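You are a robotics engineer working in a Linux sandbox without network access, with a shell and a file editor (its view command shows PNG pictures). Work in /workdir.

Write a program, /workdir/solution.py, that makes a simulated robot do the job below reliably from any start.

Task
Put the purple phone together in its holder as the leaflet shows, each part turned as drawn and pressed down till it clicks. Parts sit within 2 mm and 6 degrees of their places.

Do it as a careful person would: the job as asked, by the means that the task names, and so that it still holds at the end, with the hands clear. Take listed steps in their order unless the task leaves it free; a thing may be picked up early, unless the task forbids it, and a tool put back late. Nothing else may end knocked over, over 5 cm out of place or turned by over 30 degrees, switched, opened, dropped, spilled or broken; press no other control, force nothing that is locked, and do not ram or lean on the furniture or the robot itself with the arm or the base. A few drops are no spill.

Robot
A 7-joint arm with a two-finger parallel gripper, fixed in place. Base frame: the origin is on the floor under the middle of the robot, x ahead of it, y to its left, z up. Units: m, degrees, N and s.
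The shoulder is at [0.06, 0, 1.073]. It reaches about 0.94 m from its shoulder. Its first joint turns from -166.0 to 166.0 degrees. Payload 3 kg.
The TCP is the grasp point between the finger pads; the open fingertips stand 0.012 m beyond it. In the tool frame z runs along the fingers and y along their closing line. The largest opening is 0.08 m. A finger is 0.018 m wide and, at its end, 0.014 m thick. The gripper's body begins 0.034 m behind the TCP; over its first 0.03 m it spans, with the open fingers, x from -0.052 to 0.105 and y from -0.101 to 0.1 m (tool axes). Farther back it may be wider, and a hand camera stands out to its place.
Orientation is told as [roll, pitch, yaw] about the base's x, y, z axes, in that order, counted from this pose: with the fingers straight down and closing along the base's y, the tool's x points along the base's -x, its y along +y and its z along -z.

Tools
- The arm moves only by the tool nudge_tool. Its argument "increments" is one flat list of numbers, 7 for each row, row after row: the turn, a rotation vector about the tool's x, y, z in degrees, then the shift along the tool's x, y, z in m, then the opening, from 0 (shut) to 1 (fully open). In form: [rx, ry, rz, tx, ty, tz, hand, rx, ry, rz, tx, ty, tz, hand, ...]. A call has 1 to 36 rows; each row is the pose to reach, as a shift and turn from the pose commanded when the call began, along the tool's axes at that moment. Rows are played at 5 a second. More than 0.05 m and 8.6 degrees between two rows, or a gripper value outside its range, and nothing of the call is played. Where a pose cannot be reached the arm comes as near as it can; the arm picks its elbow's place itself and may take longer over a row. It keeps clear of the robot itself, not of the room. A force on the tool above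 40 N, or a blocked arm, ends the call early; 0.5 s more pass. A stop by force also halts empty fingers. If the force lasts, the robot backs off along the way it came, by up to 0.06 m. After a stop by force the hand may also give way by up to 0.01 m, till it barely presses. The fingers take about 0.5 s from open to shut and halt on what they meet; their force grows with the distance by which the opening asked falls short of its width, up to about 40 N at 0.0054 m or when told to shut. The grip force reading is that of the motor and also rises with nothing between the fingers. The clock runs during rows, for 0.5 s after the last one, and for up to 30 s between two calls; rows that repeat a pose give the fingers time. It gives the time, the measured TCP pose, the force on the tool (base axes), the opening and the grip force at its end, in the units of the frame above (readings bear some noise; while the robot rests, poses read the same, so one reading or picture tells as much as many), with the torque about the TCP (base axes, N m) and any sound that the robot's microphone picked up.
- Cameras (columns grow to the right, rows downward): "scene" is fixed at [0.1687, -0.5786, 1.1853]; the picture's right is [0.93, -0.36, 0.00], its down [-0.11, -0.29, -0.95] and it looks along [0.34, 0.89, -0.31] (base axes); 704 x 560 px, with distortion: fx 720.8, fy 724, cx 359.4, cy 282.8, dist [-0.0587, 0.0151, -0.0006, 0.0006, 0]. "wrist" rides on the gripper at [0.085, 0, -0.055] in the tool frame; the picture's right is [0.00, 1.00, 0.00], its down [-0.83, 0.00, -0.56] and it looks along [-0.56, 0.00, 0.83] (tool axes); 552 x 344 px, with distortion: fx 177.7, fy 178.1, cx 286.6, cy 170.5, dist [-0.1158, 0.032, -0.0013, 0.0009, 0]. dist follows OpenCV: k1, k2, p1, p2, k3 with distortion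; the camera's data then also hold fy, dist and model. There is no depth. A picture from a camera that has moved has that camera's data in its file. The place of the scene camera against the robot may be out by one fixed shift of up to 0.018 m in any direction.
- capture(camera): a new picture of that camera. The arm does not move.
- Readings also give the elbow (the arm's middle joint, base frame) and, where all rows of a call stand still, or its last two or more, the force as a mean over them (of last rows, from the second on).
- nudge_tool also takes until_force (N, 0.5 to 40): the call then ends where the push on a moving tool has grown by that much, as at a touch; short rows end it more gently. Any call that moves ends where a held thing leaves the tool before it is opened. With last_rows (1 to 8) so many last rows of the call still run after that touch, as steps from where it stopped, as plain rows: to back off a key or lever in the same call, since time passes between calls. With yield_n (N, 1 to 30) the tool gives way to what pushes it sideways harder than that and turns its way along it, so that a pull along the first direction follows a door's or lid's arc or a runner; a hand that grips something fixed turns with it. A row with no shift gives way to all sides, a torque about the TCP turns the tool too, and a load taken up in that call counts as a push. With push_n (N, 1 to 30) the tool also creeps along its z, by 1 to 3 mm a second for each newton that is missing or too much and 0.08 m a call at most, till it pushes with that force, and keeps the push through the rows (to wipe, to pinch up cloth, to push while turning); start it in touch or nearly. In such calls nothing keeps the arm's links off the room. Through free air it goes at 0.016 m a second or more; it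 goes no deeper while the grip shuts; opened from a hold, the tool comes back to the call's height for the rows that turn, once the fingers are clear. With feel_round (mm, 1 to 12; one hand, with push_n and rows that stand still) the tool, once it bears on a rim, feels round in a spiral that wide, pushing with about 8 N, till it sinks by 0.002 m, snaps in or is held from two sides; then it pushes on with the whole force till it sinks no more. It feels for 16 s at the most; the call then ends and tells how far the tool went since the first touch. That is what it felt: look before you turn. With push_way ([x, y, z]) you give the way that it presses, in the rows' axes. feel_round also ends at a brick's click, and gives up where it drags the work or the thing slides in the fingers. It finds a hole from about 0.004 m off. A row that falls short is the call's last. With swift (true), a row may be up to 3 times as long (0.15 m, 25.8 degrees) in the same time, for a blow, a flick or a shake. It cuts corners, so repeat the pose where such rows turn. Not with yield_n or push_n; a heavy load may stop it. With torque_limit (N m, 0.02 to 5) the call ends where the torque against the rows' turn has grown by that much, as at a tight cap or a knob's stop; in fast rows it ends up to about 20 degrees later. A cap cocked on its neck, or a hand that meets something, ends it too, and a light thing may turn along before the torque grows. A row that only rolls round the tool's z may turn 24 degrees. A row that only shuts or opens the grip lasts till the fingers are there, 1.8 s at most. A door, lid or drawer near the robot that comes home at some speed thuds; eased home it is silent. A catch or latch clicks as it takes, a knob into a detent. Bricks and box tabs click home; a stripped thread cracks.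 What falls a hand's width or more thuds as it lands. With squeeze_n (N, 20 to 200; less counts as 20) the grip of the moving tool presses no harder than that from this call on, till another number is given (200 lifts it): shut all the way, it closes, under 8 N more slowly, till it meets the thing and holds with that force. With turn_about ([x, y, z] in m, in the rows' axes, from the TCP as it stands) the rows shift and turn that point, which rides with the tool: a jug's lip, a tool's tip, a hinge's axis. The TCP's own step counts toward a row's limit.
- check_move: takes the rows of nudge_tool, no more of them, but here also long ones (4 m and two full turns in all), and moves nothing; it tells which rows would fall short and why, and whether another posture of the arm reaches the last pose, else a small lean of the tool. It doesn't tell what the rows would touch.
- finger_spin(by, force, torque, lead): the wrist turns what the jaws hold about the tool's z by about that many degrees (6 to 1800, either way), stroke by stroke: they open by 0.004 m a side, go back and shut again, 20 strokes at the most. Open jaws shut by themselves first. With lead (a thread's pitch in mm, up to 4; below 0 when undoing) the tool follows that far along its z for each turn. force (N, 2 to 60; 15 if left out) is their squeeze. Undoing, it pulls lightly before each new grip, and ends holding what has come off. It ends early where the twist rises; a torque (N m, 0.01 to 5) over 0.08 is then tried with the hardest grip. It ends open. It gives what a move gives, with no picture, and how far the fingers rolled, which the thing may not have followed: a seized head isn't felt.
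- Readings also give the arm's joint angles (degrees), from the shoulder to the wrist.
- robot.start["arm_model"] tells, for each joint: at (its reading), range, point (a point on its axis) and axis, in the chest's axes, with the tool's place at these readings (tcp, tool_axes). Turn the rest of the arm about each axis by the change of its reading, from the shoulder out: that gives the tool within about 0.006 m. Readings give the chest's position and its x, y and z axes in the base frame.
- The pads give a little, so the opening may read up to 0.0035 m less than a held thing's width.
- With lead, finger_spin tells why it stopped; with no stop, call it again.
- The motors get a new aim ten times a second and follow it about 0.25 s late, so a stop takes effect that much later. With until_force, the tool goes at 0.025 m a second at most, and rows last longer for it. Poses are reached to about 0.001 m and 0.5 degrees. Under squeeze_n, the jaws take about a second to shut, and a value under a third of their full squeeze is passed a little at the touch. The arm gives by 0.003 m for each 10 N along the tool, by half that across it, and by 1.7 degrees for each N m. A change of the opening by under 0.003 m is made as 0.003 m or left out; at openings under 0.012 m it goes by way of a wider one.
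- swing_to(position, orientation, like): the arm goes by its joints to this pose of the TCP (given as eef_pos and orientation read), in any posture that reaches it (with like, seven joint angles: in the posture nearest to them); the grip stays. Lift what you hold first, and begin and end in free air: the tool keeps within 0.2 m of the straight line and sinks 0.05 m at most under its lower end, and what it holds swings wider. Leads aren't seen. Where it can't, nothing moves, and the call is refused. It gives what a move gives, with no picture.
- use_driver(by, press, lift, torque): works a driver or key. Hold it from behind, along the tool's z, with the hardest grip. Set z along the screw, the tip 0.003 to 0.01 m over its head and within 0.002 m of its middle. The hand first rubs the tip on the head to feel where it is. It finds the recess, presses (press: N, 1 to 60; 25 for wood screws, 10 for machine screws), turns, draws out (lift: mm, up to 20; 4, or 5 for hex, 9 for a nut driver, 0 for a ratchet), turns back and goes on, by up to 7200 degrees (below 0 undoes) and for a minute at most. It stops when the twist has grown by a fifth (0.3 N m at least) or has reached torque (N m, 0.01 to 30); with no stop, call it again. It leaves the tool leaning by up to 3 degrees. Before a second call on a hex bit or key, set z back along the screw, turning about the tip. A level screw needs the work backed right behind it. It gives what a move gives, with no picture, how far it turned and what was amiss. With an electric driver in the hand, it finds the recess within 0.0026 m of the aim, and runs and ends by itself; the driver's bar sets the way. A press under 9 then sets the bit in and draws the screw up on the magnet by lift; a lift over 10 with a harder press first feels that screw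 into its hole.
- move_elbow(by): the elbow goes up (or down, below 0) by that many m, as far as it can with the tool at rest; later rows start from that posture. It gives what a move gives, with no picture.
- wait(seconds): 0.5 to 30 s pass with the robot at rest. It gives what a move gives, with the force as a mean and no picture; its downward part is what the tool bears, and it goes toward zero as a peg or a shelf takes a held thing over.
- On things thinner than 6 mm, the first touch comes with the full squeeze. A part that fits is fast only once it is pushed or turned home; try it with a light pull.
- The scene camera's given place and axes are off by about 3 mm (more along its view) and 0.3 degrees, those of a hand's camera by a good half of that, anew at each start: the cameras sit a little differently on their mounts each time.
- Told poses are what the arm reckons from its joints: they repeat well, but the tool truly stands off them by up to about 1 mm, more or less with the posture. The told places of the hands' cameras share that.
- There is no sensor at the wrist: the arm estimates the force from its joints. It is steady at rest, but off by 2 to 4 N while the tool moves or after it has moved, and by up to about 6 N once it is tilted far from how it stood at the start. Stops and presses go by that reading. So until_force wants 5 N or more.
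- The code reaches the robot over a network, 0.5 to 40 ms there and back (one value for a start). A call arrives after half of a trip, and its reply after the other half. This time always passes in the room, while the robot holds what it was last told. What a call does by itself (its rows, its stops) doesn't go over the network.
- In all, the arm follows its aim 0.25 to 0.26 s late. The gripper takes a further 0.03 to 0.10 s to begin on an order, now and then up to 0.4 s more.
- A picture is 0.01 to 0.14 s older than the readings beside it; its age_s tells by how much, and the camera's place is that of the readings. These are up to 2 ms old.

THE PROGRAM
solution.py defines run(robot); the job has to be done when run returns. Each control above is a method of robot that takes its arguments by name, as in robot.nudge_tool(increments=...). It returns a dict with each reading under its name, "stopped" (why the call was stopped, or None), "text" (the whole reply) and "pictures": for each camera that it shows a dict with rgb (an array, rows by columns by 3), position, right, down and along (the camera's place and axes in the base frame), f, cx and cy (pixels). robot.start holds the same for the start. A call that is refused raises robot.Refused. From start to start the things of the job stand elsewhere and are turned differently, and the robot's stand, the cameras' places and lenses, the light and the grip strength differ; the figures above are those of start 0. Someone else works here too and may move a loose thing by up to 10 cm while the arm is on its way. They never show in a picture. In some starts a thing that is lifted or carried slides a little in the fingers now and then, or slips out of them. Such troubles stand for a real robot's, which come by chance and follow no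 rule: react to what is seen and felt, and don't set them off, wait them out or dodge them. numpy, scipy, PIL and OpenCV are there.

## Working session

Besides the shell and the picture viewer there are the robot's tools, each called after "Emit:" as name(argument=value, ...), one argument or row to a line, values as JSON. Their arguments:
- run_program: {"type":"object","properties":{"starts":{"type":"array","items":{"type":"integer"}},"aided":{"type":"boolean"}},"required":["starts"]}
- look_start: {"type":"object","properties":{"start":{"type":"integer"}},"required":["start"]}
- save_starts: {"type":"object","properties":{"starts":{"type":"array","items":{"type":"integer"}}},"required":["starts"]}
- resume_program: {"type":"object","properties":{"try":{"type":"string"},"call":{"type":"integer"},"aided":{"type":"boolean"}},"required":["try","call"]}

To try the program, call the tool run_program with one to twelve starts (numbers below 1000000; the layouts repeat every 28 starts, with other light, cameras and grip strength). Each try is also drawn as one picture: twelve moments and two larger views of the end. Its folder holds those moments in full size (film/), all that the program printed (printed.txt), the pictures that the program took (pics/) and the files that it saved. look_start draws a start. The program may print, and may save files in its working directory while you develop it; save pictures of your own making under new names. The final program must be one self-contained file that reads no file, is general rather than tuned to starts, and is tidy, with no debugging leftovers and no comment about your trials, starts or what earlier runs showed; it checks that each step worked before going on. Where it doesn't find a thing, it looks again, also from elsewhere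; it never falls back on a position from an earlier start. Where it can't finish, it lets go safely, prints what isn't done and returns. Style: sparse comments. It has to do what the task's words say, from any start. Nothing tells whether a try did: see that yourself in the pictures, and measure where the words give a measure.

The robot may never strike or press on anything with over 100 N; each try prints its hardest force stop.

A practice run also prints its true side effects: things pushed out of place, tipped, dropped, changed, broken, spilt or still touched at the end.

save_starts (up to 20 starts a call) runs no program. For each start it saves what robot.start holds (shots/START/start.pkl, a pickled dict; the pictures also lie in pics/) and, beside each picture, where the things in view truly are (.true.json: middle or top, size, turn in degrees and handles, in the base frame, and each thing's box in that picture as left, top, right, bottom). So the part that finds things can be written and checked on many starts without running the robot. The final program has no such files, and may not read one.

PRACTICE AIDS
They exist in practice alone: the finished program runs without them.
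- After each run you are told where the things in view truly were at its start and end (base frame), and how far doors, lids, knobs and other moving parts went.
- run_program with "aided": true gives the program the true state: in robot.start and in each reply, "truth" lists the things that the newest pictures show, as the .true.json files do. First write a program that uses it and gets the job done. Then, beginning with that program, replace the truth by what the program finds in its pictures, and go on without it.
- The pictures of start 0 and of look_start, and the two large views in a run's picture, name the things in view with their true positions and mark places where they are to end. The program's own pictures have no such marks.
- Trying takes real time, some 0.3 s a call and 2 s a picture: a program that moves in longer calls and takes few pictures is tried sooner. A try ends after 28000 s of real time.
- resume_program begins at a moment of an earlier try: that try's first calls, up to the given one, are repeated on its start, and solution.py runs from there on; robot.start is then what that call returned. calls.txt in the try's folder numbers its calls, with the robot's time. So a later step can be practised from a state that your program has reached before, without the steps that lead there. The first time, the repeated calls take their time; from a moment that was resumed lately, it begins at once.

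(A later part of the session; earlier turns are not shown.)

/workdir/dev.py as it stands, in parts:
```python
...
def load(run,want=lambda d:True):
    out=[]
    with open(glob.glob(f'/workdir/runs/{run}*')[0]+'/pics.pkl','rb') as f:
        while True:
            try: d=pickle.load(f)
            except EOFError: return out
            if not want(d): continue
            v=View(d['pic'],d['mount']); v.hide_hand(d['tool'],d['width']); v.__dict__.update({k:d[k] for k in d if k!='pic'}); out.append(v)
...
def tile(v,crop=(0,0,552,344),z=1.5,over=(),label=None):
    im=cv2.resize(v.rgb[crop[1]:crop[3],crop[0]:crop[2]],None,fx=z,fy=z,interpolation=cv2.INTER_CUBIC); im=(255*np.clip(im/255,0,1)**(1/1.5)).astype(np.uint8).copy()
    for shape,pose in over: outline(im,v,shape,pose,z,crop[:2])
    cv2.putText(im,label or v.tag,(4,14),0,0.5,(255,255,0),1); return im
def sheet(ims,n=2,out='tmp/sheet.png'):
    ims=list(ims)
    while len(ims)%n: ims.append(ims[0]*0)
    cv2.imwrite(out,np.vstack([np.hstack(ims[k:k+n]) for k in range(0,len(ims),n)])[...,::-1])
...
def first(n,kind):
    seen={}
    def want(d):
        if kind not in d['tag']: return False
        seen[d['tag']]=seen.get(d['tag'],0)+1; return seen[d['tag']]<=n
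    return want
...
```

```bash
cd /workdir && python3 summ.py 066_start114 pouch 3000 | cut -c1-260; python3 summ.py 066_start114 antenna 800| cut -c1-260; python3 summ.py 066_start114 charging 800| cut -c1-260; python3 summ.py 066_start114 shell 3800 | cut -c1-260;  python3 summ.py 066_start116 shell 2500 | cut -c1-260; python3 summ.py 066_start123 shell 1500 | cut -c1-260
```

```text
== runs/066_start114
search [ 0.    1.41  0.   -0.  ] 0.95
refine [ 0.    0.85  0.06 -0.06] 0.8 T<0.7 -0.3 1.4 y-0 t0>
gripped 38 37.1 43.9 T<0.8 1.1 1.4 y-0 t0>
>> stopped in row 8: the held thing left the tool; the commande None [] [1.6, 0.3, 0.6] [75.6, 41.2, -8.9, 105.0, 9.6, 34.8, -74.0]
TROUBLE stopped in row 8: the held thing left the tool; the commanded pose is now the measured one T<50.3 27.1 8.7 y0 t4>
sightings [(50.0, 27.0, 0.36)] T<51.0 27.8 8.7 y0 t10>
reading [50.51 27.55  7.7   0.77] 9.95 R 0.62 0.53 S F 0.78 0.96 False
reading [50.52 27.55  7.7   0.77] 9.95 R 0.53 0.53 S F 0.79 0.96 False
weighed 1.46 9.95 T<0.3 -0.0 -1.0 y-1 t10>
free grip [   0.62   -0.     -1.47   10.14   -0.   -179.71] 37.6 5.5 False
felt 0.76 False
gripped 37.6 37.1 43.7 T<0.5 1.7 2.0 y-1 t10>
put back 7 T<0.3 -0.0 1.4 y-0 t0>
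search [ 0.   0.7  0.  -0. ] 0.96
refine [-0.31  0.34 -0.15 -0.14] 0.84 T<0.6 -0.4 1.6 y-0 t0>
gripped 38 37.1 42.1 T<0.6 -0.4 1.4 y-0 t0>
held 37.1 T<0.4 1.1 1.6 y0 t0>
placed T<-0.4 0.5 2.2 y0 t0>
>> None snap [] [0.9, 1.1, 16.0] [73.6, 41.9, -6.4, 104.8, 8.2, 33.6, -72.6]
press True 1.3/0 0.3/0 0.2/0 0.1/3 0.1/3 -0.0/5 -0.0/5 -0.1/7 -0.1/8 -0.2/11 -0.5/14 -1.2/15
== runs/066_start114
search [-1.5  0.5  0.  -0. ] 0.96
refine [-1.24  0.32  0.05  0.08] 0.83 T<>
gripped 50 49.3 56.2 T<>
held 49.3 T<>
placed T<>
>> None snap [] [-0.2, -4.1, 25.3] [79.1, 44.5, -6.2, 99.7, 7.4, 35.8, -66.2]
press True 1.7/0 0.9/1 0.9/1 0.8/3 0.8/3 0.7/5 0.6/7 0.5/9 0.4/10 0.1/15 -0.0/18 -0.1/21 -1.1/26
== runs/066_start114
search [-0.7   1.41  0.   -0.  ] 0.96
refine [-0.38  1.03  0.51  0.05] 0.72 T<>
gripped 38 37.1 42.5 T<>
held 37.1 T<>
placed T<>
>> None snap [] [1.9, -1.1, 13.2] [77.2, 42.1, -10.0, 104.9, 12.4, 33.8, -75.5]
press True 1.6/0 0.6/1 0.6/0 0.4/2 0.4/3 0.3/5 0.3/5 0.1/6 0.1/8 -0.3/10 -0.8/12
== runs/066_start114
search [-1.29  2.58  0.   -0.  ] 0.96
refine [-0.94  2.51 -0.1   0.05] 0.39 T<>
gripped 66 65.5 70.9 T<>
held 65.5 T<>
placed T<>
press False 0.9/-0 1.0/-1 0.7/1 0.7/2 0.6/4 0.6/4 0.5/6 0.5/8 0.4/10 0.4/13 0.1/15 -0.1/21 -0.2/24 -0.3/31
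sightings [(-2.0, -1.0, 0.06), (-231.0, 67.0, -0.04), (-230.0, 71.0, -0.07)] T<>
reading [ 0.03 -0.85  5.33  1.38] 0.0 R 0.06 -0.09 S F 0.19 0.11 False
reading [ 0.03 -0.85  5.33  1.38] 0.0 R -0.15 -0.09 S F 0.19 0.11 False
weighed 0.0 0.3 T<>
reading [-230.51   81.42   -8.74    9.03] 0.0 R -0.08 -0.35 S F 0.16 0.0 False
reading [-222.58   88.82   -9.17   10.2 ] 13.27 R -0.22 -0.34 S F 0.2 0.02 False
weighed 0.0 0.08 T<>
sightings [(-3.0, -0.0, 0.21)] T<>
sightings [(0.0, -0.0, 0.24)] T<>
sightings [] T<>
sightings [] T<>
sightings [] T<>
sightings [] T<>
sightings [] T<>
sightings [] T<>
sightings [(-244.0, 65.0, -0.05)] T<>
sightings [] T<>
sightings [] T<>
sightings [] T<>
TROUBLE the back shell was not found T<>
sightings [(-1.0, -5.0, 0.21), (-239.0, 65.0, -0.05)] T<>
reading [-0.13 -0.68  4.88  1.45] 0.0 R 0.21 0.07 S F 0.22 0.11 False
reading [-0.13 -0.68  4.88  1.45] 0.0 R -0.08 0.07 S F 0.22 0.11 False
weighed 0.16 0.0 T<>
reading [-236.22   71.32    1.96    8.63] 0.0 R -0.08 -0.29 S F 0.04 0.0 False
reading [-231.37   58.37   -9.7     9.97] 10.07 R -0.4 -0.52 S F 0.01 0.06 False
weighed 0.0 0.01 T<>
sightings [(-7.0, 0.0, 0.08)] T<>
sightings [(-7.0, -0.0, 0.22)] T<>
sightings [] T<>
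sightings [] T<>
sightings [] T<>
sightings [] T<>
sightings [] T<>
sightings [] T<>
sightings [(-237.0, 64.0, -0.06)] T<>
sightings [] T<>
sightings [] T<>
sightings [] T<>
TROUBLE the back shell was not found T<>
sightings [(-2.0, -2.0, 0.31), (-231.0, 67.0, -0.03)] T<>
reading [-0.05 -0.74  4.97  1.5 ] 0.0 R 0.19 0.06 S F 0.19 0.1 False
reading [-0.05 -0.74  4.97  1.5 ] 0.0 R -0.06 0.06 S F 0.19 0.1 False
weighed 0.12 0.0 T<>
reading [-227.23   65.96   -8.19    8.78] 13.28 R -0.08 -0.41 S F 0.14 0.02 False
reading [-230.98   59.01   -8.58   11.75] 8.13 R -0.5 -0.47 S F 0.01 0.06 False
weighed 0.0 0.0 T<>
sightings [(-10.0, -1.0, 0.24)] T<>
sightings [(-4.0, -0.0, 0.18)] T<>
sightings [] T<>
sightings [] T<>
sightings [] T<>
sightings [] T<>
sightings [] T<>
sightings [] T<>
sightings [(-229.0, 67.0, -0.12)] T<>
sightings [] T<>
sightings [] T<>
sightings [] T<>
TROUBLE the back shell was not found T<>
sightings [(-1.0, -4.0, 0.27), (-238.0, 66.0, -0.03)] T<>
reading [-0.15 -0.67  4.9   1.45] 0.0 R 0.14 0.02 S F 0.2 0.11 False
reading [-0.15 -0.67  4.9   1.45] 0.0 R -0.11 0.02 S F 0.2 0.11 False
weighed 0.09 0.0 T<>
reading [-236.88   68.08   -2.14    8.77] 23.26 R -0.07 -0.38 S F 0.22 0.0 False
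reading [-227.21   63.63   -3.79   12.66] 10.79 R -0.49 -0.28 S F 0.01 0.03 False
weighed 0.0 0.0 T<>
sightings [(4.0, 0.0, -0.08)] T<>
sightings [(-4.0, 1.0, 0.26)] T<>
sightings [] T<>
sightings [] T<>
sightings [] T<>
sightings [] T<>
sightings [] T<>
sightings [] T<>
sightings [(-236.0, 65.0, -0.09)] T<>
sightings [] T<>
sightings [] T<>
sightings [] T<>
TROUBLE the back shell was not found T<>
sightings [(-2.0, -2.0, 0.09), (-232.0, 75.0, -0.04)] T<>
reading [-0.12 -0.63  4.92  1.41] 0.0 R 0.16 0.02 S F 0.21 0.1 False
reading [-0.12 -0.63  4.92  1.41] 0.0 R -0.01 0.02 S F 0.21 0.1 False
weighed 0.09 0.0 T<>
reading [-231.63   70.08   -3.85    8.78] 26.21 R -0.07 -0.39 S F 0.2 0.0 False
reading [-231.56   57.39  -10.57    8.12] 13.36 R -0.38 -0.57 S F 0.02 0.06 False
GIVEUP lost T<>
== runs/066_start116
search [0.   2.58 0.   0.  ] 0.95
refine [-0.68  2.69  0.49  0.03] 0.34 T<>
gripped 66 65.6 71.0 T<>
held 65.6 T<>
placed T<>
>> stopped in row 3: the force on the tool passed its limit at  None [] [-0.1, 0.9, 5.1] [86.6, 38.4, -11.7, 111.8, 14.1, 30.6, -69.8]
gave False 1.0/2 1.0/4 0.9/6 0.9/6 0.9/7 0.8/11 0.8/13 0.7/17 0.6/23 0.5/29 0.8/36
press False 0.7/2 0.7/2 0.6/5 0.6/5 0.5/7 0.5/10 0.4/12 0.3/17 0.3/20 0.3/26 0.2/32
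sightings [(-1.0, -1.0, 0.55), (-238.0, 75.0, -0.12)] T<>
reading [ 0.03 -0.44  5.11  0.79] 0.0 R 0.78 0.65 S F 0.2 0.13 False
reading [ 0.03 -0.44  5.12  0.79] 0.0 R 0.55 0.65 S F 0.2 0.13 False
weighed 0.74 0.0 T<>
>> None snap [] [-2.1, -1.4, 23.4] [78.9, 37.8, -4.2, 112.0, 5.1, 29.8, -63.7]
press True 1.7/2 0.9/2 0.9/2 0.8/4 0.7/6 0.7/6 0.7/7 0.7/11 0.6/13 0.5/16 0.4/21 -0.7/25
== runs/066_start123
search [0.   2.58 0.   0.  ] 0.95
refine [-0.65  2.66  0.41  0.08] 0.13 T<>
sightings [(-207.0, 34.0, 1.37), (-207.0, -166.0, 0.08)] T<>
reading [-204.74   33.07   -2.76    1.35] 0.0 R 1.49 1.48 S F 0.38 0.89 False
reading [-204.74   33.07   -2.76    1.35] 0.0 R 1.47 1.48 S F 0.38 0.89 False
weighed 2.05 0.0 T<>
free grip [ 22.83   0.    -0.7   28.16  -0.   177.78] 66 6.2 False U
felt 0.39 False
gripped 66 65.7 71.1 T<>
held 65.7 T<>
placed T<>
gave False 2.3/1 1.1/2
>> None snap [] [-3.7, -0.2, 23.0] [43.1, 45.9, -11.7, 97.4, 13.6, 37.7, -65.8]
press True 1.8/-0 0.9/-0 0.9/-0 0.8/2 0.7/2 0.7/4 0.7/4 0.6/6 0.6/8 0.5/9 0.4/13 0.3/15 0.2/18 -0.7/23
```

```bash
cd /workdir && cat > t38.py <<'E'
from dev import *
V=load('066_start114', first(3,'back shell inspect'))[:3]+load('066_start114', first(1,'back shell overviews'))+load('066_start121', first(2,'camera bezel inspect'))
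sheet([tile(v,z=1.4) for v in V],2)
E
python3 t38.py
```

```text
(no output)
```

View /workdir/tmp/sheet.png

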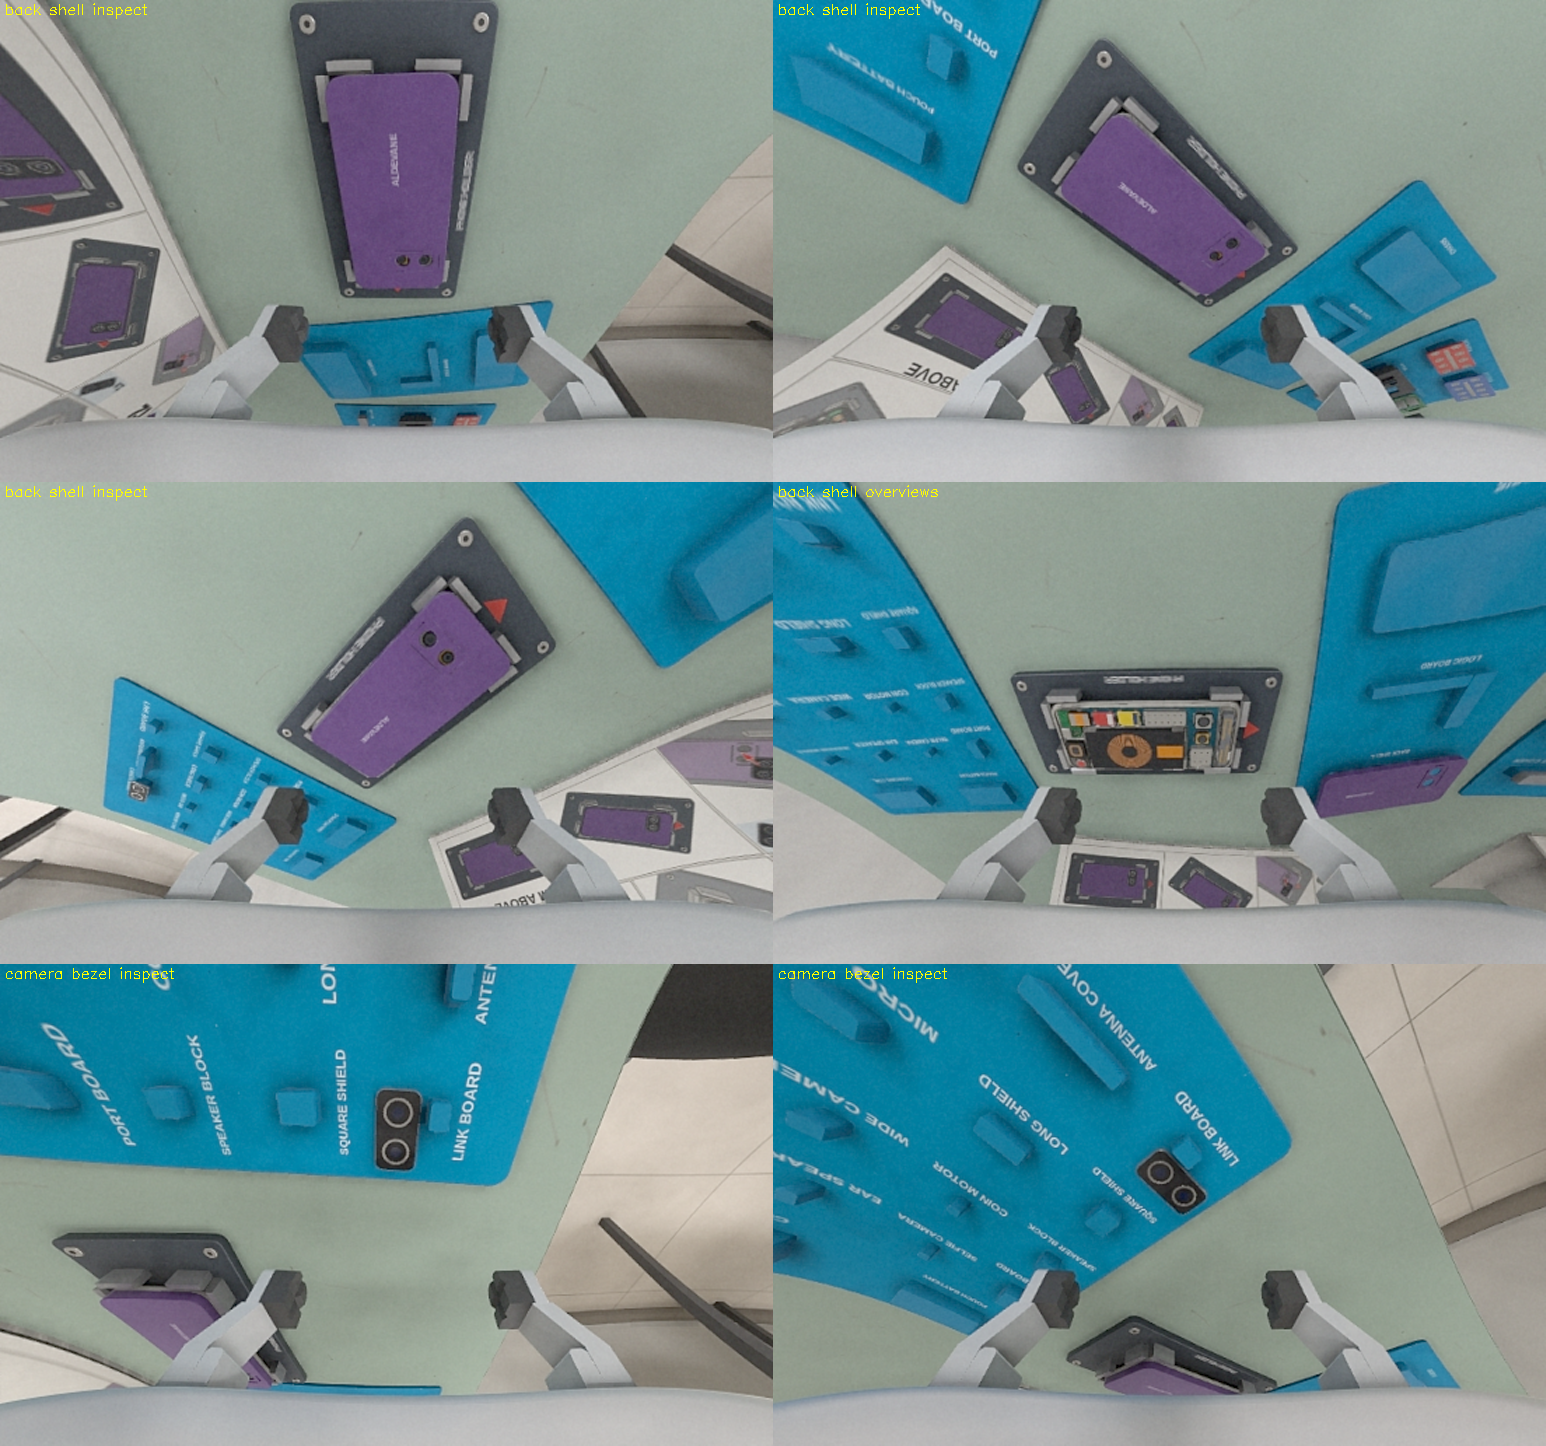

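```bash
cd /workdir; ls; wc -l src/*; cat build.sh
```

```text
__pycache__
a.py
arm0.py
arm1.py
arm2.py
ba.pkl
ba.py
bench.py
build.sh
dev.py
drag.py
ed.py
engine.py
ev.py
ex1.py
ex10.py
ex2.py
ex3.py
ex4.py
ex5.py
ex6.py
ex7.py
ex8.py
ex9.py
feat.py
geom.py
hyp.py
lib0.py
mk.py
mk2.py
models0.py
mos.py
ortho2.py
pf.py
pics
pv.py
refine.py
refine2.py
runs
seats.py
shots
show.py
sim.py
solution.py
src
src_v1
src_v2
src_v3
src_v4
src_v5
src_v6
src_v7
start0
summ.py
sweep.py
t1.py
t10.py
t11.py
t12.py
t13.py
t14.py
t15.py
t16.py
t17.py
t18.py
t2.py
t3.py
t30.py
t31.py
t32.py
t33.py
t34.py
t35.py
t36.py
t37.py
t38.py
t4.py
t5.py
t6.py
t7.py
t8.py
t9.py
tmp
tr.py
tune.py
tune2.py
vis.py
x1.py
x10.py
x11.py
x12.py
x13.py
x14.py
x15.py
x16.py
x17.py
x18.py
x19.py
x2.py
x20.py
x21.py
x22.py
x23.py
x24.py
x25.py
x26.py
x27.py
x28.py
x29.py
x3.py
x30.py
x31.py
x32.py
x33.py
x4.py
x5.py
x6.py
x7.py
x8.py
x9.py
xh.py
   31 src/dev_tail.py
   58 src/p1_geometry.py
   85 src/p2_shapes.py
  105 src/p3_parts.py
  456 src/p4_vision.py
  186 src/p5_arm.py
  650 src/p6_job.py
 1571 total
#!/bin/bash
cd /workdir
if [ "$1" = final ]; then cat src/p[0-9]*.py | grep -v '#D$' | sed -E 's/, tag=("[^"]*"|part\.name \+ "[^"]*")//; s/\(self, tag=""\)/(self)/' > solution.py
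else cat src/p[0-9]*.py src/dev_tail.py $2 > solution.py; fi
python3 -m py_compile solution.py
```

```bash
cd /workdir; cat src/p1*; cat src/p2*
```

```text
"""Puts the purple phone together in its holder. Lengths are in mm, angles in degrees, poses are 4x4 matrices."""
from dataclasses import dataclass, replace
from itertools import product

import cv2
import numpy as np
from scipy.spatial.transform import Rotation


# ---------------------------------------------------------------- geometry

def twist(values):
    pose = np.eye(4)
    pose[:3, :3] = Rotation.from_rotvec(values[3:6], degrees=True).as_matrix()
    pose[:3, 3] = values[:3]
    return pose


def untwist(pose):
    return np.r_[pose[:3, 3], Rotation.from_matrix(pose[:3, :3]).as_rotvec(degrees=True)]


def frame(x=0.0, y=0.0, z=0.0, yaw=0.0):
    return twist([x, y, z, 0, 0, yaw])


def at_height(pose, z):
    return frame(z=z - pose[2, 3]) @ pose


def inv(pose):
    return np.linalg.inv(pose)


def apply(pose, points):
    return np.asarray(points, float) @ pose[:3, :3].T + pose[:3, 3]


def yaw_of(pose):
    return np.degrees(np.arctan2(-pose[0, 1], pose[1, 1]))


def tilt_of(pose):
    return np.degrees(np.arccos(np.clip(pose[2, 2], -1, 1)))


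def levelled(pose):
    return frame(*pose[:3, 3], yaw_of(pose))


def wrap(angle, period=360.0):
    return (angle + period / 2) % period - period / 2


def apart(a, b):
    return np.hypot(*(a[:2, 3] - b[:2, 3]))


# ---------------------------------------------------------------- the kit
# A shape is a list of rounded boxes (x, y, length, width, radius, foot, top, colour), lowest first.

def slab(length, width, radius, top, colour, x=0, y=0, foot=0):
    return x, y, length, width, radius, foot, top, colour


def mark(x, y, length, width, z, colour, radius=0.2):
    return x, y, length, width, radius, z, z, colour


def disc(x, y, diameter, z, colour):
    return mark(x, y, diameter, diameter, z, colour, diameter / 2)


def camera_module(size, colour):
    return [slab(size, size, 0.6, 3, "black"), mark(0, 0, size - 0.3, size - 0.3, 3, colour),
            slab(0.78 * size, 0.78 * size, 0.39 * size, 3.6, "lens", foot=3), disc(0, 0, 0.56 * size, 3.7, "glass")]


def shield(length, width, holes):
    return [slab(length, width, 0.6, 2.15, "steel")] + [disc(x, y, 1, 2.15, "black") for x, y in holes]


def fence(x, y, length, width):
    return [slab(length - 2.5, 0.9, 0.1, 2.6, "tin", x, y + side * width / 2, 1.3) for side in (-1, 1)] + \
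        [slab(0.9, width - 2.5, 0.1, 2.6, "tin", x + side * length / 2, y, 1.3) for side in (-1, 1)]


def card_reader(x, width):
    return [slab(13, width, 0.3, 2.8, "chip", x, -21, 1.3)] + \
        [mark(x + i * 3.5, -21 + j * 2, 2.3, 1.3, 2.8, "gold") for i in (-1, 0, 1) for j in (-1, 1)]


CORNERS = [(i, j) for i in (-1, 1) for j in (-1, 1)]
SCREWS = [disc(93 * i, 43 * j, size, -6.85, colour) for size, colour in ((7.8, "silver"), (3.3, "black"))
          for i, j in CORNERS]
HOLDER = [slab(202.5, 102.5, 6, -7.8, "slate", foot=-13.8), disc(-84.5, 0, 12, -7.8, "red"),
          mark(0, -45.7, 55, 5, -7.8, "tin"), *SCREWS, slab(126, 50, 2, 0, "chip", foot=-7.8),
          *[slab(22, 6, 0.3, 3.1, "steel", 59.1 * i, 36.4 * j, -7.8) for i, j in CORNERS],
          *[slab(6, 22, 0.3, 3.1, "steel", 73.3 * i, 22 * j, -7.8) for i, j in CORNERS]]
CHASSIS_MARKS = [mark(-43, 15.85, 16, 20, 1.85, "yellow", 0.5), mark(9, 8.85, 72, 34, 1.85, "black"),
                 mark(-6, -21.1, 32, 8, 1.85, "pink", 1)]
BOARD_MARKS = [mark(-39, 17, 10.5, 12.5, 1.4, "chip"), mark(-11, -21, 23.5, 5.4, 1.4, "chip"),
               mark(-39, -3, 8, 8, 1.4, "black"), mark(-39, -19, 10, 10, 1.4, "black"),
               mark(-39, -3, 5.5, 5.5, 1.4, "gold"), mark(-39, -19, 5.5, 5.5, 1.4, "gold"),
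               mark(47.5, -21.1, 2.7, 8.1, 1.4, "gold"), *card_reader(15.5, 10), *card_reader(34, 9),
               *fence(-39, 17, 18.6, 20.6), *fence(-39, -3, 11.6, 11.6), *fence(-39, -19, 13.6, 13.6),
               *fence(-11, -21, 31.6, 13.6)]
SHAPES = {
    "chassis": [slab(140, 66, 9, 3.6, "silver"), *CHASSIS_MARKS, mark(-61.5, 15.7, 8.6, 7.6, 2, "grey"),
                mark(-61.5, 0, 6.6, 12.6, 2, "grey"), mark(-61.5, -16, 7.6, 7.6, 2, "grey"),
                disc(57.5, 23.6, 7.6, 2, "grey"), mark(57.9, 8.2, 13.6, 14.6, 2, "grey"),
                mark(57.5, -14.8, 13.6, 24.2, 2, "grey")],
    "port board": [slab(15, 25.5, 0.5, 1.3, "olive"), mark(0, 0, 14.9, 25.4, 1.3, "green"),
                   mark(-4, -6.3, 2.7, 8.2, 1.5, "gold"), slab(7, 8.8, 0.8, 4.3, "steel", 4, 6.2, 1.3)],
    "logic board": [slab(22, 58, 0.5, 1.3, "teal", x=-39), slab(100, 16, 0.5, 1.3, "teal", y=-21), *BOARD_MARKS],
    "headphone module": [slab(10, 9, 1, 4, "white"), mark(3.15, 0, 2.5, 6.9, 4, "orange")],
    "ear speaker": [slab(7.9, 13.9, 1.5, 3.9, "black"), mark(0, 0, 4.6, 10.5, 4, "steel", 2.2)],
    "selfie camera": camera_module(8.9, "blue"),
    "coin motor": [slab(9, 9, 4.5, 4, "steel"), disc(0, 0, 6.4, 4.1, "red")],
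    "speaker block": [slab(14.9, 15.9, 2, 4.9, "black"), mark(0, 0, 10.1, 12.1, 5, "copper", 3),
                      mark(0, 0, 5.9, 7.9, 5, "chip", 1.8)],
    "square shield": shield(17, 19, [(5 * i, 4.75 * j) for i in (-1, 0, 1) for j in (-1, 1)]),
    "zoom camera": camera_module(9.9, "brass"),
    "wide camera": camera_module(12, "steel"),
    "memory card": [slab(15, 11, 0.8, 0.7, "red"), mark(-5, 0, 4, 9.6, 0.7, "white")],
    "micro sim": [slab(15, 12, 0.8, 0.7, "yellow"), mark(-4.9, 0, 3.5, 10.1, 0.7, "navy")],
    "long shield": shield(30, 12, [(4.6 * (i - 2.5), 3 * j) for i in range(6) for j in (-1, 1)]),
    "link board": [slab(15, 11, 0.5, 2.3, "black"), mark(0, 0, 14.8, 10.7, 2.3, "steel"),
                   mark(0, 0, 6.3, 10.4, 2.3, "orange")],
    "pouch battery": [slab(75.6, 37.6, 1.5, 4, "black"), mark(-32, 0, 9.8, 34.4, 4, "yellow", 1),
                      mark(5.1, 0, 62.4, 34.4, 4, "white", 1)],
    "antenna cover": [slab(7.6, 2.2, 0.3, 4.5, "grey", y=-24), slab(7.6, 2.2, 0.3, 4.5, "grey", y=24),
                      slab(7.6, 50, 0.6, 5.7, "tin", foot=4.5),
                      *[mark(x * s, y * s, length, width, 5.7, "brass") for s in (-1, 1)
                        for x, y, length, width in ((0, 20.9, 5.2, 1.3), (2, 14.5, 1.3, 14), (-2, 12, 1.3, 19))]],
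    "charging coil": [slab(75.6, 37.6, 0.5, 0.85, "black"), mark(-26.9, 0, 20.4, 12.5, 0.9, "orange"),
                      disc(5.1, 0, 35.1, 0.9, "copper"), disc(5.1, 0, 12.7, 0.9, "black")],
    "back shell": [slab(140.2, 66.1, 9, 5.2, "purple"), mark(28, 0, 29, 4, 5.2, "lilac"),
                   disc(-43, -3, 9.4, 4.9, "mat"), disc(-43, -19, 9.4, 4.9, "mat")],
    "camera bezel": [slab(17, 33, 3.5, 2.1, "steel"), mark(0, 0, 16.2, 32.3, 2.1, "black", 3),
                     *[disc(0, y, size, 2.1, colour) for size, colour in ((11.2, "silver"), (9, "black"), (4.4, "navy"))
                       for y in (-8, 8)]],
}
```

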